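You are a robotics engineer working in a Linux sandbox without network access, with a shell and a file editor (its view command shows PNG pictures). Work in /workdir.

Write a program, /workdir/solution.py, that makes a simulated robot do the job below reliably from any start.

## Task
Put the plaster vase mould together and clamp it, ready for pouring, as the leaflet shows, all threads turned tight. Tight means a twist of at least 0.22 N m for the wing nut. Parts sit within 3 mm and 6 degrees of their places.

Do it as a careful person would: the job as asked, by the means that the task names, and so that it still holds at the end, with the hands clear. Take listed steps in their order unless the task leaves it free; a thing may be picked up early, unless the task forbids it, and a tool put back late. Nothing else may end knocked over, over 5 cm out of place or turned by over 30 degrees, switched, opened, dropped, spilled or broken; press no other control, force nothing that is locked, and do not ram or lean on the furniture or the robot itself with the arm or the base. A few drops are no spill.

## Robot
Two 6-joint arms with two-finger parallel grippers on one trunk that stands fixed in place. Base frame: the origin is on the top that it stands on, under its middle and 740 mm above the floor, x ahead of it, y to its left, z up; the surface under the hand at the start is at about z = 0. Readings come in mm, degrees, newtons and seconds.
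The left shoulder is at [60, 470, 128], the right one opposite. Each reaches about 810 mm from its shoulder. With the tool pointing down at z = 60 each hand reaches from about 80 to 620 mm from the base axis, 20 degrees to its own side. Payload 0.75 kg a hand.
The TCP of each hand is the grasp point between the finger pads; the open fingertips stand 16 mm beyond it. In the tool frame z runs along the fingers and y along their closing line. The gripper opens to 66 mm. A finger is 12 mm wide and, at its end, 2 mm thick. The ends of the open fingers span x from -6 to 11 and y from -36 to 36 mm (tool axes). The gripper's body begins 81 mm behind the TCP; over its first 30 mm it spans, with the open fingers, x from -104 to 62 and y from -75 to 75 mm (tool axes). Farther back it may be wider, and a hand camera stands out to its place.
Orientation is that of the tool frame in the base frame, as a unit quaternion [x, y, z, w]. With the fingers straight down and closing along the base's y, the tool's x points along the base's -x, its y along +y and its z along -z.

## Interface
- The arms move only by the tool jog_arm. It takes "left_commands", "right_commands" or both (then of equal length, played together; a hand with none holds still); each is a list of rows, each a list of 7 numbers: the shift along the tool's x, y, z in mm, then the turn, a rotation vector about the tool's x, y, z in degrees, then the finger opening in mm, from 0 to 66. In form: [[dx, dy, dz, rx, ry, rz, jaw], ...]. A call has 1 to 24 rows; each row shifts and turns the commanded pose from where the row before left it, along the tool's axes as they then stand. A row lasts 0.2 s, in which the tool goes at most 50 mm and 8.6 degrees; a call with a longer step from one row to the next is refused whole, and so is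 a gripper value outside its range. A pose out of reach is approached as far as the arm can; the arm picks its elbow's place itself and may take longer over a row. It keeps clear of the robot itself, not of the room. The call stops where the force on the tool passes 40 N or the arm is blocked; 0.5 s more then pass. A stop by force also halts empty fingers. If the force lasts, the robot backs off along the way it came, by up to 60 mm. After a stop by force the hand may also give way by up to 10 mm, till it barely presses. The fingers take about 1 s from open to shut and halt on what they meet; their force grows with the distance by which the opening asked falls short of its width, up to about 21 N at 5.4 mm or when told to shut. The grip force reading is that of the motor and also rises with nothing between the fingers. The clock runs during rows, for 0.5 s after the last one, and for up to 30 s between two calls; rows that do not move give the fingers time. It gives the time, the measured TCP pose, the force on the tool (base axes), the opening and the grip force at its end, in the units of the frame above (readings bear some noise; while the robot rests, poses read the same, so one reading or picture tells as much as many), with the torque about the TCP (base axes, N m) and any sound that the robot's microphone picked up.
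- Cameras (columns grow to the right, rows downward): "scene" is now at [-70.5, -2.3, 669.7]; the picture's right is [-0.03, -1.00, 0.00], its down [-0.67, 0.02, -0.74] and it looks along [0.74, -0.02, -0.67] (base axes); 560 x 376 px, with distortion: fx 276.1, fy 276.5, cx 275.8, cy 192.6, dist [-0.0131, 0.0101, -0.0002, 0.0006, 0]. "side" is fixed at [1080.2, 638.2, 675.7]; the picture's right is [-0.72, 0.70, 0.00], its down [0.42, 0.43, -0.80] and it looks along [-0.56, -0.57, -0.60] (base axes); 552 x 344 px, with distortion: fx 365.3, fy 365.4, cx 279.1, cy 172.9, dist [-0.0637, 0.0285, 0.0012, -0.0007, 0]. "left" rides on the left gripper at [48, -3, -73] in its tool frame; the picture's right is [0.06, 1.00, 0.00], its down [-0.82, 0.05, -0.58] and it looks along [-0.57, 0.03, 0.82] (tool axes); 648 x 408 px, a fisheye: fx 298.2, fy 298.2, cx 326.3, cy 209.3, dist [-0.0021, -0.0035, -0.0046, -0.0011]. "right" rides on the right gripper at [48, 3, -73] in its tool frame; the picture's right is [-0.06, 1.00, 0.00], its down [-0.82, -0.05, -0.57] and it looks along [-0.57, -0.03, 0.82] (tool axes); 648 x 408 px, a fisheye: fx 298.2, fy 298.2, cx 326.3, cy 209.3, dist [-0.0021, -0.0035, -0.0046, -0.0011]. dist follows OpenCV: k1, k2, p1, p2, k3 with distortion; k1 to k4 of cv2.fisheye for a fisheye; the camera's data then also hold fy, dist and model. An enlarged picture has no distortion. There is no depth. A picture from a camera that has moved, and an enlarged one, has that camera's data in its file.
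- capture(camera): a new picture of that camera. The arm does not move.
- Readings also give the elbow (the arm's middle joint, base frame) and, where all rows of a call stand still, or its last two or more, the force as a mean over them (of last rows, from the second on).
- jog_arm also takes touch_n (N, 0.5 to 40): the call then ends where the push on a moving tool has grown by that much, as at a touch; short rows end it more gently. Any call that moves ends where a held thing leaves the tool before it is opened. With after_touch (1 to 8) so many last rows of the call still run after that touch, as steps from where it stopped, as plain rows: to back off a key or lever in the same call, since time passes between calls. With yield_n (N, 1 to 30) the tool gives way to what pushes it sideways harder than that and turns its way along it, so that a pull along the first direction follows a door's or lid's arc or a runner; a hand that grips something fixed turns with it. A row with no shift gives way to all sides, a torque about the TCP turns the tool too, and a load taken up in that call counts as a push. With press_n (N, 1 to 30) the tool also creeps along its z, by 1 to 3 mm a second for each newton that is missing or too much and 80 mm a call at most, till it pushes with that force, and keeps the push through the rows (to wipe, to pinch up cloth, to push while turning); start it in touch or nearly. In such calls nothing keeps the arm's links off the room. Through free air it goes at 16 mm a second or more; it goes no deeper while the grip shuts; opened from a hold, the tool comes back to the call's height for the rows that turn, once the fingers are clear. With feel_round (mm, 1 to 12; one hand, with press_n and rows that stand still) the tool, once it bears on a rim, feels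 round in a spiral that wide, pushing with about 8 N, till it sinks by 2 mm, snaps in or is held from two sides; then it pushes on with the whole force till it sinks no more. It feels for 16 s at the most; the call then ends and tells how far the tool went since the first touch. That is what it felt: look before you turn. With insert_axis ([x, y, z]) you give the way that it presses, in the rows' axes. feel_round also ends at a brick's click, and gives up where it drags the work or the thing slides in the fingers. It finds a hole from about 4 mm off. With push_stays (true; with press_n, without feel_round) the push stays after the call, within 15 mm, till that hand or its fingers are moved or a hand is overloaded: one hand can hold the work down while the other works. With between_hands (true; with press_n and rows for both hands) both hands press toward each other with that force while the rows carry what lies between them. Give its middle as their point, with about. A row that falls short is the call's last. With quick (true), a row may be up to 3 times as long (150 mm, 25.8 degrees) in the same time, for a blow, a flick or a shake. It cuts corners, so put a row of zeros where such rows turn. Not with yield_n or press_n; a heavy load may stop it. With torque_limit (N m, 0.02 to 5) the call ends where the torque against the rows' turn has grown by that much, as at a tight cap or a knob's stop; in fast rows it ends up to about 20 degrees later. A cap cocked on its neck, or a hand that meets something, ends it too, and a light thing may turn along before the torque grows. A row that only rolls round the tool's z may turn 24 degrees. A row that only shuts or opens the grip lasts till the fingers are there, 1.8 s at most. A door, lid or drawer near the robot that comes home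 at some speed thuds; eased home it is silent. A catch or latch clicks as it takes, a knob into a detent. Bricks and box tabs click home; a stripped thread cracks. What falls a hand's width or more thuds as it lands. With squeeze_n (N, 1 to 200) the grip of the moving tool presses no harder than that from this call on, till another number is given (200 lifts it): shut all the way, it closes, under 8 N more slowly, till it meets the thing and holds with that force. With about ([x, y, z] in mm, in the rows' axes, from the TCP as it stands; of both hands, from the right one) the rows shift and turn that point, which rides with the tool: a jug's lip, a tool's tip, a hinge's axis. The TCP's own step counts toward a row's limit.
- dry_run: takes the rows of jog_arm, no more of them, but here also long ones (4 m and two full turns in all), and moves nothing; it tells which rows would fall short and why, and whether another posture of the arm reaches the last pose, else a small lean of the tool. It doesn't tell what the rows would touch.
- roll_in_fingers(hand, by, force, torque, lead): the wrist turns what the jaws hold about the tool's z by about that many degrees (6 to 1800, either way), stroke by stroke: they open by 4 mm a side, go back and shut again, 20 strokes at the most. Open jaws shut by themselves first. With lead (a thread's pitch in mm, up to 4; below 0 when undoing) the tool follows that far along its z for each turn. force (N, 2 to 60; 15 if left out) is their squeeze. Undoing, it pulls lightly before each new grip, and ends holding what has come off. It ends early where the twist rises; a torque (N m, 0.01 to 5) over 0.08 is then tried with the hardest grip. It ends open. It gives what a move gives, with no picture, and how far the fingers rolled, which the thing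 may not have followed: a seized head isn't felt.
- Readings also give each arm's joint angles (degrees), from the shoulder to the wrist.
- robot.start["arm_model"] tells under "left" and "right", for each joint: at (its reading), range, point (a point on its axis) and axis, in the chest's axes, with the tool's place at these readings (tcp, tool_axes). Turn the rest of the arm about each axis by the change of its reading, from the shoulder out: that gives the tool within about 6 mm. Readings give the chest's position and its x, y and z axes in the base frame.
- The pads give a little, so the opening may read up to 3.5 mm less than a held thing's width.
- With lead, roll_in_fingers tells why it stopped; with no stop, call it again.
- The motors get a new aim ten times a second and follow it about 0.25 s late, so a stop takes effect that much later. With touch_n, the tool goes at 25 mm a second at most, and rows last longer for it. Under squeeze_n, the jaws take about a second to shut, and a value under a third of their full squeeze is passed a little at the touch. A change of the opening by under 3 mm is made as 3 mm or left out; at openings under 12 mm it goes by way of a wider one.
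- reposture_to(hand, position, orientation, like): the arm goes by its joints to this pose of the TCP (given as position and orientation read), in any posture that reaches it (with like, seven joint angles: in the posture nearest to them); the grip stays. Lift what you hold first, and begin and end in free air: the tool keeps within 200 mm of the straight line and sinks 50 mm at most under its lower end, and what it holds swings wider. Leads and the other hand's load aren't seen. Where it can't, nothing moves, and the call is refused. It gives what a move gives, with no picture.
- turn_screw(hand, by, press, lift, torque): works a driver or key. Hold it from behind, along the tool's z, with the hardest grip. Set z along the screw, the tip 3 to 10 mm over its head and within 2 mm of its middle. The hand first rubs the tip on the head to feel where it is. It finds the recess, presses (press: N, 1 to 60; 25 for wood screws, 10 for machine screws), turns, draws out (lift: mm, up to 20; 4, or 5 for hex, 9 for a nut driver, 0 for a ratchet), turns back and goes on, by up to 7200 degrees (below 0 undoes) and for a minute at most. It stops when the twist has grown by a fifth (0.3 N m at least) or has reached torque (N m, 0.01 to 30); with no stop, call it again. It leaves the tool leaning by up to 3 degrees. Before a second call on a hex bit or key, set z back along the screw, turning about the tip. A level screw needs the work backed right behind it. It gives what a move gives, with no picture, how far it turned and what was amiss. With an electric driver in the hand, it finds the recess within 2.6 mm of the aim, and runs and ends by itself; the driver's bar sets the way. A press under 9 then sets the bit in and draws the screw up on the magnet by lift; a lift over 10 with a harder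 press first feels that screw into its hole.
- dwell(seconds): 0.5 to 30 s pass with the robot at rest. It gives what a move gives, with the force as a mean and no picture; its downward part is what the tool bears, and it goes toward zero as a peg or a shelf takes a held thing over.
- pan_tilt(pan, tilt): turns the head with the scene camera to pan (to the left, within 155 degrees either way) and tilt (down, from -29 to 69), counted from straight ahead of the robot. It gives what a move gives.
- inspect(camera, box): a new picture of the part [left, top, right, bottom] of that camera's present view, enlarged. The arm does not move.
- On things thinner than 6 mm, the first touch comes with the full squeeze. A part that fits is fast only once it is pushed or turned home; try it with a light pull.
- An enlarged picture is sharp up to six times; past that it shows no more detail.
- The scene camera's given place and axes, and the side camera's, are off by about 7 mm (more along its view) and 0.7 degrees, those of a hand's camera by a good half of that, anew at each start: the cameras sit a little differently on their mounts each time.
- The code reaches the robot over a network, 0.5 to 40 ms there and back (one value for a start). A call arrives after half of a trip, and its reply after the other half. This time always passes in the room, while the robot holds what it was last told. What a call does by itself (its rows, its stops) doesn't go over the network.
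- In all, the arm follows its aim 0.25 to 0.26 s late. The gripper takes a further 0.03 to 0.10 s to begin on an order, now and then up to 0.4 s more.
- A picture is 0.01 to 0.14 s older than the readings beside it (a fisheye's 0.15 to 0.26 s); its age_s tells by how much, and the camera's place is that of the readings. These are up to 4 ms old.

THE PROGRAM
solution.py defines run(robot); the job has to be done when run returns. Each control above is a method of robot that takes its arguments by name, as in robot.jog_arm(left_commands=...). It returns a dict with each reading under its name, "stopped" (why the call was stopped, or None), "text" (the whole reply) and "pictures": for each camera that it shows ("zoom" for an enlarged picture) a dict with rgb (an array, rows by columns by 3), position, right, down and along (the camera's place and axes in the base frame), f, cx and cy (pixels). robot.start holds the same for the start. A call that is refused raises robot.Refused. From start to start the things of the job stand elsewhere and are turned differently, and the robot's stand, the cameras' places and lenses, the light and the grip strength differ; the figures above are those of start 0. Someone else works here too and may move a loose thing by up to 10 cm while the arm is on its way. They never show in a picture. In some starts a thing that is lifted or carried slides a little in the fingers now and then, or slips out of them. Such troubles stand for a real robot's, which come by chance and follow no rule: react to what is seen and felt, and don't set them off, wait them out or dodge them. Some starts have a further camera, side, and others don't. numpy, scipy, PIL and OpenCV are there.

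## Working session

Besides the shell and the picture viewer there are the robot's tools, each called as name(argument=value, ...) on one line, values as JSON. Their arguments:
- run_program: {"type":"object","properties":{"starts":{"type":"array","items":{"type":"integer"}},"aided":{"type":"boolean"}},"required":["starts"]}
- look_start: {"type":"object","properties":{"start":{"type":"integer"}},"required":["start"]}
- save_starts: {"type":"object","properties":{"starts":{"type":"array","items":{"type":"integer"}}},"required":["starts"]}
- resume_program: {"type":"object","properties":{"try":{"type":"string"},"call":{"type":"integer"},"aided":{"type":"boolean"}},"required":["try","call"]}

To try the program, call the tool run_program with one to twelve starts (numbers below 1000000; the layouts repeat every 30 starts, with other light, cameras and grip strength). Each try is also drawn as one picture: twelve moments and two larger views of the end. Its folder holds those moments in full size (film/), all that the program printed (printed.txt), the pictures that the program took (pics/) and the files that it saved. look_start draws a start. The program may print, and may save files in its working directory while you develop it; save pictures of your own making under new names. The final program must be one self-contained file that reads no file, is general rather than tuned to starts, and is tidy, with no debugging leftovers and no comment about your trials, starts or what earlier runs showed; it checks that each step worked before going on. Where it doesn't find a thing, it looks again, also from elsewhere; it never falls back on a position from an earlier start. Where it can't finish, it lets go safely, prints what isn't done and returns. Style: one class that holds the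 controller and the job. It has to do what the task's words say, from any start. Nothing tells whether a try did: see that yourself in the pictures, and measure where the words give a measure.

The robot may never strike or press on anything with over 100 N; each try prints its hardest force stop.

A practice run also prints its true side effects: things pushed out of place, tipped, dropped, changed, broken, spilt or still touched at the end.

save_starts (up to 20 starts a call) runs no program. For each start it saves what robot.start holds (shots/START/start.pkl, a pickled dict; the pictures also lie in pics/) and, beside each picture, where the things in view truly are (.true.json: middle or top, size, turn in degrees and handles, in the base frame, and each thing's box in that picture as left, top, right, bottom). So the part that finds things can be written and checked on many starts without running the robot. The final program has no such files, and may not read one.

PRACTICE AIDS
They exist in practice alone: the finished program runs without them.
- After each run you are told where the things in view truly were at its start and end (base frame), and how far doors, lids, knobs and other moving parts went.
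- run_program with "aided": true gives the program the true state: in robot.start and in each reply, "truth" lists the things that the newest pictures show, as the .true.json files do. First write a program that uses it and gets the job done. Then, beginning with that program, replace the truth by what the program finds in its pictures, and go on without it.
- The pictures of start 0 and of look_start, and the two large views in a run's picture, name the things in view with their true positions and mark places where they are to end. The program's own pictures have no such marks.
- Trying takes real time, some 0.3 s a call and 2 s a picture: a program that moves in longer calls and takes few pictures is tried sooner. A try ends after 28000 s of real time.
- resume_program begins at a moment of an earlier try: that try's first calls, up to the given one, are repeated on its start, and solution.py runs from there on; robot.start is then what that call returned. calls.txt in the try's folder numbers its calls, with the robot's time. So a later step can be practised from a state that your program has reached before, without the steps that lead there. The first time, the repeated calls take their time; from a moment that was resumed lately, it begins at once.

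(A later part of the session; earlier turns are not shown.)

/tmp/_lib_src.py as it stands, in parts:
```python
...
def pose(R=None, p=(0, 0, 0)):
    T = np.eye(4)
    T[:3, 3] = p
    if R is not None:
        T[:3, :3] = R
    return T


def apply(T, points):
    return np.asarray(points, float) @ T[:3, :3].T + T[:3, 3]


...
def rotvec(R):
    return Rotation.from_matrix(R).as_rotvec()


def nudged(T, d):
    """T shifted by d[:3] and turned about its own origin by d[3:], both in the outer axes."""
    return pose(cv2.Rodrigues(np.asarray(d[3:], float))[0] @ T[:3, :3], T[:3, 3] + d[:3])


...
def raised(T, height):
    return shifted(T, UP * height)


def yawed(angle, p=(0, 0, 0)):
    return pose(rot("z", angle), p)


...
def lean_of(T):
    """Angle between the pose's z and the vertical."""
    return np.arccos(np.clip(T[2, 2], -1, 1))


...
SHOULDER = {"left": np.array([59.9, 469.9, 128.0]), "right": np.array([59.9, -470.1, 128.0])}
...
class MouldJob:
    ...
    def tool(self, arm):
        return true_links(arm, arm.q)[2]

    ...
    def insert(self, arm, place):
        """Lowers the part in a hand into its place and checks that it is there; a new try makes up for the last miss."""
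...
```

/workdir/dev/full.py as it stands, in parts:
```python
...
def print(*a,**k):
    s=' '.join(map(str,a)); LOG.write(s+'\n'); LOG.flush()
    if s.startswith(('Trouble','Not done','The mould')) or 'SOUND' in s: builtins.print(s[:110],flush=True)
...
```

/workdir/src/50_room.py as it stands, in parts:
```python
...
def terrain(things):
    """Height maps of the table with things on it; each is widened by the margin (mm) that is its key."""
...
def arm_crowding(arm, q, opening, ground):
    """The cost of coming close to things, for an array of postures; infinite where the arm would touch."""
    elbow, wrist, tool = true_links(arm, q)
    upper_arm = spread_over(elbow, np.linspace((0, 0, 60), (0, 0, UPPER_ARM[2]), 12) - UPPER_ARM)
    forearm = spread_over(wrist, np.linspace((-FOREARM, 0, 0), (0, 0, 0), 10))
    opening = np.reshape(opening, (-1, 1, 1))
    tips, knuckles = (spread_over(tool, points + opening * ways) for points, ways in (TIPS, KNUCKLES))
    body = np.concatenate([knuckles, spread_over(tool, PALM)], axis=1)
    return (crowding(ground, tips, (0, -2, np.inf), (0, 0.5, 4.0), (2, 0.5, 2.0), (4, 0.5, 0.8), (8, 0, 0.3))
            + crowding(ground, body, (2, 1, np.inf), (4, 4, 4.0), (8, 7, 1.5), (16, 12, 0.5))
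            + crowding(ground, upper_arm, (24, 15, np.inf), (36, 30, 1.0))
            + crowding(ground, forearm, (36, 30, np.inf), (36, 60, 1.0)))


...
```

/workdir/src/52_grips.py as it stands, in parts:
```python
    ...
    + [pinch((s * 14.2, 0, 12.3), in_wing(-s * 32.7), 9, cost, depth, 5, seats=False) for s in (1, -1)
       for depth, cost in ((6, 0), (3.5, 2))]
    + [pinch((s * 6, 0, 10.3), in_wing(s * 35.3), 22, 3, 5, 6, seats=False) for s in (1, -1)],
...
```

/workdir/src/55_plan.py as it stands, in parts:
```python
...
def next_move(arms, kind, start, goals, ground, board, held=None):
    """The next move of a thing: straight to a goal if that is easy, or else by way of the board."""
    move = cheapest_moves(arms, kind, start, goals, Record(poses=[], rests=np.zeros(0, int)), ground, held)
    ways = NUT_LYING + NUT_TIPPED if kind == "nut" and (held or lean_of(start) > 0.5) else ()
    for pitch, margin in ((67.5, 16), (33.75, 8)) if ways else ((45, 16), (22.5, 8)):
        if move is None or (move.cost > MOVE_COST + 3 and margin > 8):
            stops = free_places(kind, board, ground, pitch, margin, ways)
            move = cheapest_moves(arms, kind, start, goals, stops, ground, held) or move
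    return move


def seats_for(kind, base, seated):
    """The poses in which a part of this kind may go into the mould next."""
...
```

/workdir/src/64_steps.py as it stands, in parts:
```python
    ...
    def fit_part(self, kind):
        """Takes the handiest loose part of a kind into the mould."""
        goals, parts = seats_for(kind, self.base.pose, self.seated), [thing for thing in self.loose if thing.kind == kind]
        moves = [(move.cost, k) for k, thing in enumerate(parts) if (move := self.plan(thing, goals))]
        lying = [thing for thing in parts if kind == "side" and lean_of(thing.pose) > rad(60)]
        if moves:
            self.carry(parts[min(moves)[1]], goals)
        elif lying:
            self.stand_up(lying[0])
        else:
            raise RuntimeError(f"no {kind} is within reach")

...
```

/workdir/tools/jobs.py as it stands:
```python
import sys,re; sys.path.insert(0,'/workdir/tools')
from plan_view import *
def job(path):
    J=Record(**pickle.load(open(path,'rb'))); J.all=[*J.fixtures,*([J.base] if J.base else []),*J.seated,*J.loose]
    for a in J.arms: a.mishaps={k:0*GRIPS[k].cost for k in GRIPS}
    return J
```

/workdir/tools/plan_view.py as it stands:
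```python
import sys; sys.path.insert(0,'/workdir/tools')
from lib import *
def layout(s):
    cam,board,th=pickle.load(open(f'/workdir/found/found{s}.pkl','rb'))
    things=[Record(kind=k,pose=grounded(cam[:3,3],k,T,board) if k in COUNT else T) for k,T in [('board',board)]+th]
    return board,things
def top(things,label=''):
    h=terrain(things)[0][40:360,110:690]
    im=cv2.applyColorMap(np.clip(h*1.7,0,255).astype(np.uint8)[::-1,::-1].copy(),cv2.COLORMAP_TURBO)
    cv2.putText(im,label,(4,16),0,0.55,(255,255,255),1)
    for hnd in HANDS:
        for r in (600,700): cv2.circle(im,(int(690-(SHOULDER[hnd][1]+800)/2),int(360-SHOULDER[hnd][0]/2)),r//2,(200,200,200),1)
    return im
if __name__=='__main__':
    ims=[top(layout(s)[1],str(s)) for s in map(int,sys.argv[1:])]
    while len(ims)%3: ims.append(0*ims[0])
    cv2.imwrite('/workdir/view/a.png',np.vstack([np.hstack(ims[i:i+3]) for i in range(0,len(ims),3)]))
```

```bash
cd /workdir; python3 - <<'E'
import sys; sys.path.insert(0,'tools'); from ed import *
sub('src/55_plan.py','''if kind == "nut" and (held or lean_of(start) > 0.5) else ()''','''if kind == "nut" else ()''')
sub('src/50_room.py','(0, -2, np.inf), (0, 0.5, 4.0)','(0, -8, np.inf), (0, -2, 20.0), (0, 0.5, 4.0)')
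sub('src/52_grips.py','((6, 0), (3.5, 2))','((6, 0), (3.5, 4))')
sub('src/64_steps.py','''        if moves:
''','''        if moves and (min(moves)[0] < 20 or not lying):
''')
E
cat > tools/nutsim.py <<'E'
import sys,time,os; sys.path.insert(0,'/workdir/tools')
from jobs import *
rng=np.random.default_rng(1)
def show(m,start): return f'{m.arm.hand[0]}{m.cost:.0f}n{m.count} w{m.grip.width:.0f} c{m.grip.cost:.0f} s{np.degrees(norm(rotvec(m.approach[:3,:3].T@m.grip.tool[:3,:3]))):.0f} l{np.degrees(np.pi-lean_of(start@m.approach)):.0f}'
for a in sys.argv[1:]:
    run,cp=a.split(':'); J=job(f'/workdir/runs/{run}/cp_{cp}.pkl'); t0=time.time()
    nut=[t for t in J.loose if t.kind=='nut'][0]; g=terrain([t for t in J.all if t is not nut])
    goals=seats_for('nut',J.base.pose,J.seated); out=[a,str(len(J.seated)),str(nut.pose[:2,3].round())]; T=nut.pose
    for k in range(7):
        m=next_move(J.arms,'nut',T,goals,g,J.board)
        if m is None: out.append('NONE'); break
        out.append('| '+show(m,T)); arm=m.arm; arm.grip=m.grip
        arm.grip.tool=nudged(arm.grip.tool,np.r_[rng.normal(0,.6,3),rng.normal(0,.03,3)])
        h=next_move(J.arms,'nut',raised(T,25),goals,g,J.board,arm)
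        if h is None: out.append('HNONE'); break
        out.append(f'>{h.cost:.0f}n{h.count}({h.target[0,3]:.0f},{h.target[1,3]:.0f},t{np.degrees(lean_of(h.target)):.0f})')
        if h.count==1: break
        T=h.rest@yawed(rng.normal(0,.05),(*rng.normal(0,4,2),0))
    else: out.append('LOOP')
    print(*out,f'{time.time()-t0:.0f}s',flush=True)
E
export OMP_NUM_THREADS=1 OPENBLAS_NUM_THREADS=1; nproc
grep -H -B3 "plan nut .* cost [12][0-9].* n[234]" runs/06[234]*/log.txt runs/057*/log.txt | grep CHECKPOINT | awk '{split($1,a,"/"); print a[2]":"$2}' | awk -F: '!s[$1]++' | tr '\n' ' '
(python3 tools/nutsim.py 064_start183:9 064_start183:10 064_start183:14 064_start187:10 > /tmp/o1 2>&1 &) ; sleep 1; python3 tools/nutsim.py 064_start190:10 064_start190:11 057_start97:9 > /tmp/o2 2>&1; sleep 20; echo; cat /tmp/o1 /tmp/o2
```

```text
1
062_start112:8 062_start113:10 062_start115:10 062_start116:1 062_start117:10 062_start118:8 062_start120:9 062_start122:10 062_start124:8 062_start126:10 062_start128:9 062_start140:10 063_start150:9 063_start152:10 063_start155:9 063_start161:10 063_start162:10 063_start163:8 063_start167:1 063_start168:8 063_start171:10 063_start174:9 063_start179:10 064_start180:8 064_start181:8 064_start182:8 064_start183:9 064_start184:8 064_start185:8 064_start186:10 064_start189:10 064_start190:8 064_start191:10 057_start100:9 057_start104:10 057_start105:10 057_start106:11 057_start107:1 057_start109:8 057_start110:9 057_start91:8 057_start93:9 057_start98:9 
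064_start183:9 8 [638.  35.] | l27n2 w12 c4 s24 l38 >22n3(452,225,t27) | l12n2 w41 c0 s0 l0 >12n2(325,-120,t27) | r5n1 w17 c0 s0 l0 >3n1(426,-71,t0) 10s
064_start183:10 8 [456. 221.] | l12n2 w41 c0 s0 l0 >12n2(325,-120,t27) | r5n1 w17 c0 s0 l0 >2n1(426,-71,t0) 4s
064_start183:14 8 [456. 154.] | l12n2 w41 c0 s0 l0 >12n2(325,-120,t27) | r5n1 w17 c0 s0 l0 >3n1(426,-71,t0) 4s
064_start187:10 8 [623.  32.] | l54n4 w11 c3 s0 l41 >31n4(381,158,t90) | l24n3 w12 c4 s0 l20 >23n3(583,-27,t27) | r11n2 w17 c0 s0 l38 >8n2(318,-304,t27) | r2n1 w17 c0 s0 l0 >1n1(375,-63,t0) 42s
064_start190:10 8 [466. 213.] | l11n2 w41 c0 s0 l0 >12n2(330,-126,t27) | r3n1 w17 c0 s0 l0 >1n1(403,-66,t0) 4s
064_start190:11 8 [466. 213.] | l11n2 w41 c0 s0 l0 >12n2(330,-126,t27) | r3n1 w17 c0 s0 l0 >1n1(403,-66,t0) 4s
057_start97:9 8 [624.  27.] | l33n4 w11 c3 s0 l42 >31n4(390,153,t90) | l22n3 w12 c1 s0 l15 >21n3(533,-32,t27) | r10n2 w41 c0 s0 l30 >8n2(332,-310,t0) | r2n1 w17 c0 s0 l0 >1n1(383,-68,t0) 34s
```

```bash
cd /workdir; cat dev/test_plan.py; python3 - <<'E'
import glob,pickle,sys
sys.path.insert(0,'/workdir/tools')
from jobs import *
R=[]
for f in sorted(glob.glob('runs/06[234]*/cp_1.pkl')):
    J=job(f); s=int(f.split('start')[1].split('/')[0])
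    R.append([*[ (apply(a.stand,SHOULDER[a.hand])-SHOULDER[a.hand]) for a in J.arms]])
R=np.array(R); print(R.mean(0),R.std(0),np.abs(R).max(0))
E
```

```text
import sys,time,re; sys.path.insert(0,'/workdir/tools')
from plan_view import *
arms=[Record(hand=h,zeros=np.zeros(6),stand=np.eye(4),mishaps={k:0*GRIPS[k].cost for k in GRIPS}) for h in HANDS]
KINDS=os.environ.get('K','side hoop collar yoke nut funnel').split()
for s in map(int,sys.argv[1:]):
    board,things=layout(s); t0=time.time()
    base=[t for t in things if t.kind=='base'][0]; base.pose=yawed(yaw_of(base.pose),(*base.pose[:2,3],12))
    log=[]
    at=np.array([[*base.pose[:2,3],yaw_of(base.pose)]])
    if rod_strain(arms,at)[0]>8:
        oth=[t for t in things if t.kind not in('board','base')]
        d=plan_drag(arms,base.pose,board,oth)
        log.append(f'DRAG{len(d.pulls)}({d.at[0]:.0f},{d.at[1]:.0f},{np.degrees(d.at[2]):.0f})')
        for t,h in zip(oth,d.hits):
            if h and t.kind in COUNT:
                g=terrain([o for o in things if o is not t]); P=free_places(t.kind,board,terrain([o for o in things if o is not t]+[Record(kind='base',pose=yawed(a[2],(*a[:2],12))) for a in d.trail]))
                m=next_move(arms,t.kind,t.pose,P,g,board)
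                log.append(f'clear {t.kind} {m and round(float(m.cost))}')
                if m: t.pose=m.rest
        base.pose=yawed(d.at[2],(*d.at[:2],12))
    seated=[]
    for kind in ['side']*4+['hoop','collar','yoke','nut','nut','funnel']:
        goals=seats_for(kind,base.pose,seated); opts=[]; left=[t for t in things if t.kind==kind and not any(t is x for x in seated)]
        for t in left if kind in KINDS else []:
            g=terrain([o for o in things if o is not t]); m=next_move(arms,kind,t.pose,goals,g,board)
            if m: opts.append((m.cost,t,m,g))
        if not opts:
            t=left[0]
            if kind in KINDS: log.append(f'FAIL-{kind}({t.pose[0,3]:.0f},{t.pose[1,3]:.0f},{np.degrees(lean_of(t.pose)):.0f})')
            t.pose=goals.poses[0]; seated.append(t); continue
        c,t,m,g=min(opts,key=lambda o:o[0]); msg=f'{kind[:2]}{c:.0f}:'
        for _ in range(5):
            if m is None: msg+='LOST'; break
            sl=np.degrees(norm(rotvec(m.approach[:3,:3].T@m.grip.tool[:3,:3])))
            msg+=m.arm.hand[0].upper()+f'{np.degrees(np.pi-lean_of(t.pose@m.approach)):.0f}/{np.degrees(np.pi-lean_of(m.target@m.grip.tool)):.0f}'+(f's{sl:.0f}' if sl>1 else '')+(f'w{m.grip.width:.0f}'+'uT-l'[int(min(np.degrees(lean_of(m.target))/25,3))] if kind=='nut' and m.count>1 else '')
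            t.pose=m.rest
            if m.count==1: break
            m=next_move(arms,kind,t.pose,goals,g,board)
        if kind=='nut': t.pose=raised(t.pose,-8)
        seated.append(t); log.append(msg)
    print(s,f"{time.time()-t0:.0f}s"," ".join(l for l in log if not re.match(r"..[0-7]:",l)),flush=True)
[[ 0.42  0.01 -0.06]
 [ 0.31 -0.18  0.74]] [[7.68 4.84 1.02]
 [8.06 5.21 1.11]] [[17.48 12.02  3.02]
 [19.66 15.04  3.19]]
```

```bash
cd /workdir; sed -i 's/stand=np.eye(4),mishaps/stand=pose(None,eval(os.environ.get("ST","0,0,0"))),mishaps/' dev/test_plan.py; export OMP_NUM_THREADS=1 OPENBLAS_NUM_THREADS=1; (ST="-16,11,0" python3 dev/test_plan.py $(seq 0 29) > /tmp/p1 2>&1; ST="-16,-11,0" python3 dev/test_plan.py $(seq 0 29) > /tmp/p2 2>&1;  ST="14,0,0" python3 dev/test_plan.py $(seq 0 29) > /tmp/p3 2>&1)
```

```text
Still running in the background as job /tmp/bash_jobs.1000/04ed95df2e79 (pid 15597).
```

```bash
cat /tmp/p1 /tmp/p2 /tmp/p3 2>/dev/null | cut -c1-190 | grep -E "FAIL|LOST|None|Error|[a-z][a-z][3-9][0-9]:|(si|ho|co|yo|fu)[12][0-9]:"; wc -l /tmp/p[123]
```

```text
0 10s DRAG3(365,25,86) si10:R30/30R15/15 nu11:L8/57w12TL0/0 nu22:R47/27s12w11lR20/45w12TR0/0
1 17s DRAG3(398,24,76) si11:R0/0L38/38 nu16:L15/45s15w12TL0/0 nu27:R23/4s15w11lR20/45w12TR0/0
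2 10s DRAG2(389,-11,103) clear nut 0 ho12:L0/0L30/30 nu8:L0/0w41uL0/0 nu16:R31/40s12w12TR0/0
3 14s DRAG2(403,-3,103) si12:L25/22s12L22/22 ho23:L0/0L30/30R30/30R15/15 nu35:L44/30s24w12TR39/13w12TR0/0
4 14s DRAG2(380,12,80) si17:L56/53s24L8/8 nu10:L31/33w41TL0/0 nu24:L22/33s12w11lR52/16w12TR0/0
5 13s DRAG3(376,14,273) si10:R32/23s24 nu10:L8/57w12TL0/0 nu22:L14/25w11lR52/16w12TR0/0
6 12s DRAG3(378,-24,100) clear side 0 si10:R45/45R0/0 ho9:L15/15R30/30 nu11:L20/40w41TL0/0 nu21:L34/25w11lR45/22w12TR0/0
7 18s DRAG1(382,25,94) nu8:L23/40w41TL0/0 FAIL-nut(638,29,87)
9 20s DRAG2(378,8,93) clear nut 10 si9:R30/30R22/22 FAIL-side(268,-337,90) nu27:L45/32s12w12TR30/3w41TR0/0
10 17s DRAG4(375,-1,-81) si11:L45/45L15/15 nu9:L16/48w41TL0/0 nu19:L13/51s15w12TR15/15w17uR0/0
13 18s DRAG2(377,-11,89) ho15:R32/30s12R15/15 nu13:L21/40s12w12TL0/0 nu26:L31/11w11lL16/51w12TR15/15w17uR0/0
17 25s DRAG1(387,4,99) clear nut 17 si11:R22/22 ho9:L19/15s12 nu9:L20/45w12TL0/0 nu21:L1/18w11lR52/16w12TR0/0
18 16s DRAG1(392,-6,102) clear nut 9 si10:R22/22 nu9:L20/40w12TL0/0 nu16:R25/4s12w41TR0/0
20 16s DRAG1(388,5,97) si8:R22/23 FAIL-side(288,-330,90) ho12:R30/30R15/15 nu21:L8/56w41TR45/45w41uR0/0
21 17s DRAG1(370,-20,95) clear nut 5 clear nut 10 nu9:L38/10w41TL0/0 nu44:L43/29w12TR36/13w12TR0/0
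23 20s DRAG2(373,23,80) FAIL-side(287,-249,90) nu8:L30/33w41TL0/0 nu20:L32/25w11lR52/16w12TR0/0
24 12s DRAG2(366,-0,94) si12:R39/38s12R8/8 nu9:L39/25w41TL0/0 nu16:L15/51w12TR15/15w17uR0/0
28 10s DRAG2(374,-11,91) si16:L60/60L15/15 ho10:L0/0L30/30 nu14:L37/35w12TL0/0 nu15:R25/45s12w12TR0/0
0 13s DRAG3(367,-0,86) si10:R38/38R8/8 nu11:L8/57w12TL0/0 nu21:L40/35w12TR30/30w17uR0/0
1 19s DRAG3(402,2,78) si16:R0/0R22/22 nu15:L38/35w12TL0/0 nu25:L45/40w11lR52/16w12TR0/0
2 14s DRAG1(394,-31,102) si9:R22/22 ho11:L0/0L30/30 nu9:L22/22w17uL0/0 nu20:R18/3s12w11lR25/40w12TR0/0
4 18s DRAG2(386,3,75) si10:L50/45s24 nu9:L31/33w41TL0/0 nu24:L15/40s24w11lR45/22w12TR0/0
5 13s DRAG3(391,-26,-80) si9:R22/22 si15:L53/53s12L15/15 nu10:L23/40w41TL0/0 nu21:L11/40w11lR52/16w12TR0/0
6 12s DRAG2(394,-20,99) clear side 0 si11:R45/45R8/8 nu10:L20/40w41TL0/0 nu24:L49/40w11lR52/16w12TR0/0
7 19s DRAG1(392,-1,87) nu9:L23/40w41TL0/0 nu56:L44/42s12w11lL25/40w12TR30/30w17uR0/0
8 16s DRAG2(387,-31,104) si8:R22/22 ho12:L30/30R30/30 nu13:L29/40s12w12TL0/0 nu22:L24/40w11lR45/22w12TR0/0
9 15s DRAG2(401,4,78) si16:R30/30L38/38 FAIL-side(268,-337,90) nu14:L18/48w41TL0/0 nu24:L36/56w11lR52/16w12TR0/0
12 12s DRAG2(375,3,85) clear nut 8 si10:R32/30s12R15/15 nu20:L22/18w11lR52/16w12TR0/0
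13 10s DRAG2(372,-25,90) ho16:L30/30s15R15/15 nu12:L21/40s12w12TL0/0 nu22:L43/25s12w11lR52/16w12TR0/0
16 16s DRAG3(379,-27,101) ho17:L30/30R19/15s12 nu27:L31/12w11lL16/51w12TR15/15w17uR0/0
17 17s DRAG1(391,-16,98) clear nut 16 si11:R22/22L30/30 nu22:L8/56w41TR38/38w41uR0/0
19 29s DRAG3(400,4,78) si10:R0/0L30/30 si9:R22/22R15/15 nu17:L16/40s12w41TL0/0 nu31:L14/11s12w11lL5/40w11lR45/22w12TR0/0
20 13s DRAG1(385,-27,98) FAIL-side(288,-330,90) ho14:R32/30s12R15/15 nu20:L15/57w41TR38/38w41uR0/0
21 21s DRAG1(383,-18,89) clear nut 5 clear nut 10 nu8:L30/3w41TL0/0 FAIL-nut(400,41,0)
23 18s DRAG2(373,23,80) si9:R39/38s12 FAIL-side(287,-249,90) nu8:L30/33w41TL0/0 nu21:L24/18w11lR52/16w12TR0/0
24 14s DRAG2(368,-16,96) si13:R46/45s12R8/8 nu8:L32/33w41TL0/0 nu19:L8/57w12TR30/30w41uR0/0
28 10s DRAG2(369,-11,91) si12:L53/53L8/8 nu12:L37/35w12TL0/0 nu18:R30/12w11lR31/35w12TR0/0
3 13s DRAG1(400,-4,108) si8:R0/0L22/22 nu32:L37/29s24w12TR39/13w12TR0/0
4 17s DRAG2(391,4,71) si14:L53/53s12L8/8 nu9:L31/33w41TL0/0 nu22:L15/40s24w11lR45/22w12TR0/0
7 23s nu9:L23/40w41TL0/0 nu32:L42/42s15w11lL16/57w12TR30/30w41uR0/0
9 18s DRAG1(424,-9,96) si8:R0/0L15/15 si9:R22/22R15/15 FAIL-side(268,-337,90) nu14:L18/48w41TL0/0 nu23:R55/29s12w12TR0/0
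13 12s DRAG1(405,-13,107) si8:R22/22 ho10:R30/30R15/15 nu12:L21/40s12w12TL0/0 nu21:L38/40w11lR45/22w12TR0/0
  30 /tmp/p1
  30 /tmp/p2
  19 /tmp/p3
  79 total
```

```bash
cd /workdir; wc -l src/*.py; ls /tmp/p1 /tmp/p2 /tmp/p3 2>/dev/null; grep -h FAIL /tmp/p1 /tmp/p2 /tmp/p3 | head -40; ps aux | grep test_plan | head
```

```text
    15 src/00_head.py
    72 src/10_geom.py
    61 src/20_mesh.py
   112 src/25_models.py
    96 src/30_arm.py
   202 src/40_vision.py
   176 src/45_find.py
   130 src/50_room.py
    96 src/52_grips.py
   267 src/55_plan.py
    52 src/57_calibration.py
   385 src/60_job.py
   253 src/62_handle.py
   145 src/64_steps.py
     4 src/70_run.py
  2066 total
/tmp/p1
/tmp/p2
/tmp/p3
7 18s DRAG1(382,25,94) nu8:L23/40w41TL0/0 FAIL-nut(638,29,87)
9 20s DRAG2(378,8,93) clear nut 10 si9:R30/30R22/22 FAIL-side(268,-337,90) nu27:L45/32s12w12TR30/3w41TR0/0
20 16s DRAG1(388,5,97) si8:R22/23 FAIL-side(288,-330,90) ho12:R30/30R15/15 nu21:L8/56w41TR45/45w41uR0/0
23 20s DRAG2(373,23,80) FAIL-side(287,-249,90) nu8:L30/33w41TL0/0 nu20:L32/25w11lR52/16w12TR0/0
9 15s DRAG2(401,4,78) si16:R30/30L38/38 FAIL-side(268,-337,90) nu14:L18/48w41TL0/0 nu24:L36/56w11lR52/16w12TR0/0
20 13s DRAG1(385,-27,98) FAIL-side(288,-330,90) ho14:R32/30s12R15/15 nu20:L15/57w41TR38/38w41uR0/0
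21 21s DRAG1(383,-18,89) clear nut 5 clear nut 10 nu8:L30/3w41TL0/0 FAIL-nut(400,41,0)
23 18s DRAG2(373,23,80) si9:R39/38s12 FAIL-side(287,-249,90) nu8:L30/33w41TL0/0 nu21:L24/18w11lR52/16w12TR0/0
9 18s DRAG1(424,-9,96) si8:R0/0L15/15 si9:R22/22R15/15 FAIL-side(268,-337,90) nu14:L18/48w41TL0/0 nu23:R55/29s12w12TR0/0
20 12s DRAG1(388,5,97) FAIL-side(288,-330,90) nu17:L15/51w12TR15/15w17uR0/0
23 19s DRAG2(387,-1,69) FAIL-side(287,-249,90) nu10:L37/25w41TL0/0 nu20:L39/33w11lR45/22w12TR0/0
agent    15990  0.0  0.0   4320  2700 ?        S    04:01   0:00 grep test_plan
```

```bash
cd /workdir; cat src/00_head.py src/10_geom.py src/20_mesh.py src/25_models.py src/30_arm.py
```

```text
"""Puts the plaster vase mould together and clamps it, as the leaflet shows."""
from collections import Counter
from contextlib import suppress
from types import SimpleNamespace as Record

import cv2
import numpy as np
from numpy import radians as rad
from numpy.linalg import inv, norm
from scipy.spatial import ConvexHull
from scipy.spatial.transform import Rotation

UP = np.array([0.0, 0.0, 1.0])


# ---------------------------------------------------------------- frames (mm, radians, 4 x 4 poses)

def rot(axis, angle):
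    """Rotation matrix about an axis, given as 'x', 'y', 'z' or a unit vector."""
    if isinstance(axis, str):
        axis = np.eye(3)["xyz".index(axis)]
    return cv2.Rodrigues(np.asarray(axis, float) * angle)[0]


def pose(R=None, p=(0, 0, 0)):
    T = np.eye(4)
    T[:3, 3] = p
    if R is not None:
        T[:3, :3] = R
    return T


def apply(T, points):
    return np.asarray(points, float) @ T[:3, :3].T + T[:3, 3]


def unit(v):
    return v / np.maximum(norm(v, axis=-1, keepdims=True), 1e-9)


def rotvec(R):
    return Rotation.from_matrix(R).as_rotvec()


def nudged(T, d):
    """T shifted by d[:3] and turned about its own origin by d[3:], both in the outer axes."""
    return pose(cv2.Rodrigues(np.asarray(d[3:], float))[0] @ T[:3, :3], T[:3, 3] + d[:3])


def offset(T, origin):
    """The nudge that takes origin to T."""
    return np.r_[T[:3, 3] - origin[:3, 3], rotvec(T[:3, :3] @ origin[:3, :3].T)]


def shifted(T, shift):
    return pose(T[:3, :3], T[:3, 3] + shift)


def raised(T, height):
    return shifted(T, UP * height)


def yawed(angle, p=(0, 0, 0)):
    return pose(rot("z", angle), p)


def yaw_of(T):
    return np.arctan2(T[1, 0], T[0, 0])


def lean_of(T):
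    """Angle between the pose's z and the vertical."""
    return np.arccos(np.clip(T[2, 2], -1, 1))


def wrapped(angle, period=2 * np.pi):
    return (angle + period / 2) % period - period / 2


def between(first, last, part):
    return nudged(first, part * offset(last, first))


def steps_between(first, last, stride, turn):
    """How many steps of at most stride (mm) and turn (degrees) lead from one pose to another."""
    d = offset(last, first)
    return int(max(norm(d[:3]) / stride, norm(d[3:]) / rad(turn))) + 1

# ---------------------------------------------------------------- meshes

def loft(rings, caps=True):
    """Triangles that join equally long, anticlockwise rings of points, from the bottom up."""
    rings = np.asarray(rings, float)
    count, n = rings.shape[:2]
    faces = []
    for k in range(count - 1):
        for i in range(n):
            a, b = k * n + i, k * n + (i + 1) % n
            faces += [(a, b, b + n), (a, b + n, a + n)]
    for i in range(n // 2 - 1 if caps else 0):
        j, top = n - 1 - i, (count - 1) * n
        faces += [(i, j, i + 1), (i + 1, j, j - 1), (top + i, top + i + 1, top + j), (top + i + 1, top + j - 1, top + j)]
    return rings.reshape(-1, 3), np.array(faces)


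def arc(radius, z, angles):
    return np.c_[radius * np.cos(angles), radius * np.sin(angles), np.full(len(angles), z)]


def lathe(profile, n=32, at=(0, 0, 0), caps=True):
    """Body of revolution from (radius, z) pairs."""
    angles = np.arange(n) * 2 * np.pi / n
    return loft([arc(r, z, angles) + at for r, z in profile], caps)


def prism(outline, bottom, top):
    return loft([[(x, y, z) for x, y in outline] for z in (bottom, top)])


def block(low, high):
    return prism([(low[0], low[1]), (high[0], low[1]), (high[0], high[1]), (low[0], high[1])], low[2], high[2])


def placed(T, piece):
    return apply(T, piece[0]), piece[1]


def mesh(*pieces, plain=()):
    """Joins pieces to a mesh that knows its edges. Pieces in plain hide things but give no edges to fit."""
    every = [*pieces, *plain]
    starts = np.cumsum([0] + [len(points) for points, _ in every])
    points = np.vstack([points for points, _ in every])
    faces = np.vstack([faces + start for (_, faces), start in zip(every, starts)])
    corners = points[faces]
    normals = unit(np.cross(corners[:, 1] - corners[:, 0], corners[:, 2] - corners[:, 0]))
    beside = {}
    for k, face in enumerate(faces.tolist()):
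        for a, b in zip(face, face[1:] + face[:1]):
            if a < starts[len(pieces)]:
                beside.setdefault((min(a, b), max(a, b)), []).append(k)
    edges = np.array(list(beside), int).reshape(-1, 2)
    pairs = np.array([(k[0], k[-1]) for k in beside.values()], int).reshape(-1, 2)
    bend = np.sum(normals[pairs[:, 0]] * normals[pairs[:, 1]], axis=1)
    sharp = (bend < np.cos(rad(35))) | (pairs[:, 0] == pairs[:, 1])
    middle = (points.min(0) + points.max(0)) / 2
    return Record(points=points, faces=faces, normals=normals, edges=edges, pairs=pairs, sharp=sharp,
                  middle=middle, radius=norm(points - middle, axis=1).max())



# ---------------------------------------------------------------- the things (origins on the mould's axis, z up)

BOARD_TOP, BOARD_HALF = 12.0, np.array([165.0, 420.0])
ROD_X, ROD_RADIUS, ROD_SHOULDER, ROD_TOP = 78.0, 6.8, 115.8, 138.2
DISC_TOP, SIDE_HEIGHT, LEDGE, COLLAR_HEIGHT, YOKE_HEIGHT = 28.2, 70.0, 32.0, 18.0, 10.0
STUD = np.array([35.0, 0.0, SIDE_HEIGHT])


def opening_at(x, y, z, radius, facing=1):
    """The rim of a hole in a level face."""
    return lathe([(radius + 0.1, z + 0.04 * facing), (radius, z + 0.05 * facing)][::facing], 16, (x, y, 0), caps=False)


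def tube(inner, outer, height):
    return lathe([(inner, 0), (outer, 0), (outer, height), (inner, height), (inner, 0)], 40, caps=False)


def base_mesh():
    studs = [lathe([(5.35, DISC_TOP), (4.55, DISC_TOP + 2.6), (3, DISC_TOP + 5.6)], 10, (*at[:2], 0))
             for at in arc(39, 0, rad([90 * k + s for k in range(4) for s in (-22, 22)]))]
    rods = [lathe(profile, 12, (x, 0, 0)) for x in (-ROD_X, ROD_X) for profile in
            ([(ROD_RADIUS, 8.7), (ROD_RADIUS, ROD_SHOULDER)], [(3.85, ROD_SHOULDER), (3.85, ROD_TOP - 1.2), (3.2, ROD_TOP)])]
    disc = lathe([(51, 8.7), (51, DISC_TOP - 1.7), (49.8, DISC_TOP)], 40)
    foot = lathe([(13.2, DISC_TOP + 1), (13.2, DISC_TOP + 2.6)], 20)
    return mesh(block((-99.8, -64.8, 2.9), (99.8, 64.8, 8.7)), disc, foot, *studs, *rods)


def side_mesh():
    across = np.linspace(-1, 1, 11)
    profile = ((0, 51, 21.2), (24, 51, 26.7), (LEDGE, 51, 27.4), (LEDGE + 0.01, 48, 27.4), (44, 48, 26),
               (67, 48, 22.3), (SIDE_HEIGHT, 46.1, 22.7))
    rings = [np.vstack([arc(outer, z, across * (np.pi / 4 - 0.34 / outer)),
                        arc(inner, z, across * (0.34 / inner - np.pi / 4))])
             for z, outer, inner in profile]
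    return mesh(loft(rings), lathe([(5.3, SIDE_HEIGHT), (3.2, SIDE_HEIGHT + 6)], 12, (35, 0, 0)),
                *[opening_at(36.5, y, 0, 6.2, -1) for y in (-14.5, 14.5)])


def nut_mesh():
    wing = prism([(8.5, 3.35), (18.7, 8), (20.6, 20.6), (13, 21.7), (6, 10.8), (7.2, 7.1)], -1.66, 1.66)
    return mesh(lathe([(8.5, 0), (8.5, 11)], 20), opening_at(0, 0, 11, 4.3), opening_at(0, 0, 0, 4.3, -1),
                *[placed(pose(rot("z", a) @ rot("x", np.pi / 2)), wing) for a in (0, np.pi)])


def yoke_mesh():
    outline = [(-95, -14), (-87, -22), (87, -22), (95, -14), (95, 14), (87, 22), (-87, 22), (-95, 14)]
    return mesh(prism(outline, 0, YOKE_HEIGHT),
                *[opening_at(x, 0, YOKE_HEIGHT, r) for x, r in ((0, 11.8), (-ROD_X, 4.75), (ROD_X, 4.75))])


def fingers_mesh(opening):
    """The ends of the two fingers in the tool frame."""
    sections = ((-30, -18.07, 17.59, 4.62, 3.0, 22.55), (16, -1.26, 8.65, -0.1, -0.1, 1.53))
    body = mesh(*[loft([[(x, s * (opening / 2 + y), z) for x, y in ((low, a), (high, b), (high, out), (low, out))[::s]]
                        for z, low, high, a, b, out in sections]) for s in (1, -1)])
    real = body.points[body.edges][:, :, 2].max(1) > 0
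    body.edges, body.pairs, body.sharp = body.edges[real], body.pairs[real], False
    return body


COLLAR_RING = lathe([(21.2, 0), (47.3, 0), (47.3, COLLAR_HEIGHT - 0.95), (46.55, COLLAR_HEIGHT),
                     (21.4, COLLAR_HEIGHT), (21.2, 0)], caps=False)
COLLAR_MARK = block((45.7, -2.27, 1.5), (47.45, 2.27, COLLAR_HEIGHT + 0.05))
MESH = {
    "base": base_mesh(),
    "side": side_mesh(),
    "hoop": mesh(tube(48.8, 52, 16), block((-6.25, 51.5, 0), (6.25, 68.6, 16)), block((-6.25, -68.6, 0), (6.25, -51.5, 16))),
    "collar": mesh(COLLAR_RING, *[placed(yawed(rad(a)), COLLAR_MARK) for a in range(0, 360, 90)]),
    "yoke": yoke_mesh(),
    "nut": nut_mesh(),
    "funnel": mesh(lathe([(7.35, 0), (11, 0), (11, 18), (16.5, 18), (27, 39.4), (27, 54), (24, 54), (24, 44), (22.5, 37.5),
                          (9.5, 21), (7.35, 15), (7.35, 0)], 28, caps=False)),
    "board": mesh(block((*-BOARD_HALF, BOARD_TOP - 0.1), (*BOARD_HALF, BOARD_TOP))),
    "fittings": mesh(block((-64, 321, BOARD_TOP), (-16, 369, 32)), opening_at(-40, 345, 32, 11.8),
                     *[lathe([(3, BOARD_TOP), (3, 18)], 8, (-50, y, 0)) for y in (180, 255)],
                     *[block((-151, y - 5, BOARD_TOP), (-99, y + 5, 24)) for y in (215, 325)]),
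    "leaflet": mesh(loft([[(x, -210, z), (x, 210, z), (x - 3.5, 210, z - 2), (x - 3.5, -210, z - 2)]
                          for x, z in ((96.5, 3), (-54.5, 265))])),
}
COUNT = {"base": 1, "funnel": 1, "hoop": 1, "yoke": 1, "collar": 1, "side": 4, "nut": 2}

# For each part: the height and the turns at which it sits in the mould, and the lift that takes it over what is there.
COLLAR_SEAT = DISC_TOP + SIDE_HEIGHT
YOKE_SEAT = COLLAR_SEAT + COLLAR_HEIGHT
SEAT = {"side": (DISC_TOP, range(0, 360, 90), 85), "hoop": (DISC_TOP + LEDGE, (0, 180), 95),
        "collar": (COLLAR_SEAT, range(0, 360, 90), 50), "yoke": (YOKE_SEAT, (0, 180), 35),
        "nut": (ROD_TOP - 4, (0, 90, 180, 270), 19), "funnel": (YOKE_SEAT - 7, range(0, 360, 30), 45)}
# The way into a seat, in the seat's axes: where the part is checked, and where it starts straight down.
APPROACH = {"side": ((10, 0, 18), (2, 0, 8)), "hoop": ((0, 0, 50), (0, 0, 41)), "collar": ((0, 0, 18), (0, 0, 9)),
            "yoke": ((0, 0, 35), (0, 0, 28)), "nut": ((0, 0, 14), (0, 0, 7)), "funnel": ((0, 0, 30), (0, 0, 22))}

# The turn about its own axis after which a thing looks the same, and the ways in which it can lie.
PERIOD = {"base": 180, "side": 360, "hoop": 180, "collar": 90, "yoke": 180, "nut": 180, "funnel": 0}
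UPRIGHT, OVERTURNED = np.eye(3), rot("x", np.pi)
RESTS = {
    "base": [UPRIGHT], "hoop": [UPRIGHT], "collar": [UPRIGHT], "yoke": [UPRIGHT, rot("x", np.pi / 2)],
    "side": [UPRIGHT] + [rot("y", np.pi / 2) @ rot("z", rad(a)) for a in (180, 0, 45, -45)],
    "nut": [UPRIGHT, OVERTURNED] + [rot("x", rad(a)) @ rot("z", rad(b))
                                    for a, b in ((70, 0), (90, -15), (90, 15), (120, 0))],
    "funnel": [UPRIGHT, OVERTURNED, rot("y", rad(90)), rot("y", rad(70))],
}

# Colours against the board's grey: ranges of log(red / green), log(green / blue) and log(green).
PLASTER = ((-0.08, 0.1), (-0.08, 0.12), (0.36, 9))
TINT = {
    "base": ((-9, -0.05), (-9, -0.06), (-1.2, 0.2)), "side": PLASTER, "collar": PLASTER, "leaflet": PLASTER,
    "board": ((-9, 0.08), (-9, 0.1), (-0.55, 0.36)),
    "hoop": ((0.6, 9), (-0.2, 0.3), (-9, 9)), "yoke": ((0.21, 0.36), (0.15, 0.33), (-0.6, -0.1)),
    "funnel": ((0.1, 0.6), (1.05, 9), (-9, 9)), "nut": ((0.08, 0.36), (0.45, 1.05), (-9, 9)),
}


# ---------------------------------------------------------------- the arms' kinematics

HANDS = ("left", "right")
SHOULDER = {"left": np.array([59.9, 469.9, 128.0]), "right": np.array([59.9, -470.1, 128.0])}
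UPPER_ARM, FOREARM, WRIST = np.array([59.55, 0.0, 300.0]), 300.0, 199.7
JOINT_SIGNS = {"left": np.array([-1, 1, 1, -1, 1, -1]), "right": np.ones(6)}
DOWNWARD = np.diag([-1.0, 1.0, -1.0])
JOINT_LOW, JOINT_HIGH, FULL_SPAN = rad([-165, -95, 8, -165, 16, -165]), rad([165, 68, 170, 165, 123, 165]), 596.0


def turns(axis, angles):
    """Poses that turn about the axis 0, 1 or 2 by an array of angles."""
    angles = np.asarray(angles, float)
    T = np.tile(np.eye(4), (*angles.shape, 1, 1))
    i, j = (axis + 1) % 3, (axis + 2) % 3
    T[..., i, i] = T[..., j, j] = np.cos(angles)
    T[..., j, i], T[..., i, j] = np.sin(angles), -np.sin(angles)
    return T


def links(hand, q):
    """Poses of the elbow, the wrist and the tool at the joint angles q."""
    elbow = pose(None, SHOULDER[hand]) @ turns(2, q[0]) @ turns(1, q[1]) @ pose(None, UPPER_ARM)
    wrist = elbow @ turns(1, q[2] - np.pi / 2) @ pose(None, (FOREARM, 0, 0))
    tool = wrist @ turns(0, q[3]) @ turns(1, q[4]) @ turns(0, q[5]) @ pose(None, (WRIST, 0, 0)) @ turns(1, np.pi / 2)
    return elbow, wrist, tool


def tool_at(hand, q):
    return links(hand, q)[2]


def joints_for(hand, T):
    """Joint angles for one tool pose or an array of them, with the arm stretched where it is too short."""
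    wrist = T[..., :3, 3] - T[..., :3, 2] * WRIST - SHOULDER[hand]
    upper, bend = norm(UPPER_ARM), np.arctan2(UPPER_ARM[0], UPPER_ARM[2])
    span = np.clip(norm(wrist, axis=-1), 30, upper + FOREARM - 1e-6)
    waist = np.arctan2(wrist[..., 1], wrist[..., 0])
    shoulder = (np.arctan2(norm(wrist[..., :2], axis=-1), wrist[..., 2]) - bend
                - np.arccos((upper ** 2 + span ** 2 - FOREARM ** 2) / (2 * upper * span)))
    elbow = np.pi + bend - np.arccos((upper ** 2 + FOREARM ** 2 - span ** 2) / (2 * upper * FOREARM))
    M = turns(1, np.pi / 2 - shoulder - elbow) @ turns(2, -waist) @ T @ turns(1, -np.pi / 2)
    return np.stack([waist, shoulder, elbow, np.arctan2(M[..., 1, 0], -M[..., 2, 0]),
                     np.arccos(np.clip(M[..., 0, 0], -1, 1)), np.arctan2(M[..., 0, 1], M[..., 0, 2])], axis=-1)


def parking_pose(hand):
    """A tool pose off to the hand's own side, with the camera towards the shoulder."""
    spot = np.array([300, np.sign(SHOULDER[hand][1]) * 640, 230])
    return pose(rot("z", np.arctan2(*(spot - SHOULDER[hand])[1::-1])) @ DOWNWARD, spot)


def read_joints(reading, hand):
    """Joint angles from a reading, refined by its finer TCP position."""
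    q = rad(np.delete(reading[hand + "_joint angles"], 2)) * JOINT_SIGNS[hand]
    at = tool_at(hand, q)[:3, 3]
    J = (tool_at(hand, q[:, None] + 1e-3 * np.eye(6))[:, :3, 3] - at) / 1e-3
    return q + J @ np.linalg.solve(J.T @ J + 100 ** 2 * np.eye(3), reading[hand + "_position"] - at)


def true_links(arm, q):
    """Where the elbow, the wrist and the tool of a calibrated arm truly are when its joints read q."""
    return [arm.stand @ T for T in links(arm.hand, (q + arm.zeros).T)]


def true_joints(arm, T):
    return joints_for(arm.hand, inv(arm.stand) @ T) - arm.zeros


def span_of(arm, T):
    """Distance from the shoulder to the wrist."""
    return norm(T[..., :3, 3] - WRIST * T[..., :3, 2] - apply(arm.stand, SHOULDER[arm.hand]), axis=-1)


def within_reach(arm, T):
    """Tool poses, leant about their own points as far as the arm's length asks."""
    out = T[..., :3, 3] - apply(arm.stand, SHOULDER[arm.hand])
    far, ahead = norm(out, axis=-1, keepdims=True), T[..., :3, 2]
    most = np.arccos(np.clip((far ** 2 + WRIST ** 2 - (FULL_SPAN - 0.5) ** 2) / (2 * far * WRIST), -1, 1))
    excess = np.arccos(np.clip(np.sum(ahead * out / far, axis=-1, keepdims=True), -1, 1)) - most
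    leant, lean = T.copy(), Rotation.from_rotvec(unit(np.cross(ahead, out)) * np.maximum(excess, 0))
    leant[..., :3, :3] = lean.as_matrix() @ T[..., :3, :3]
    return leant


def backed(T, distance):
    """A tool pose drawn back along its fingers."""
    return T @ pose(None, (0, 0, -distance))


def sag(hand, q):
    """How far the soft joints come to rest from their command under the arm's weight."""
    _, wrist, tool = (norm(T[:2, 3] - SHOULDER[hand][:2]) for T in links(hand, q))
    return rad([0, 0.1 + 0.002 * tool, 0.5, 0, 0.002 * (tool - wrist), 0])
```

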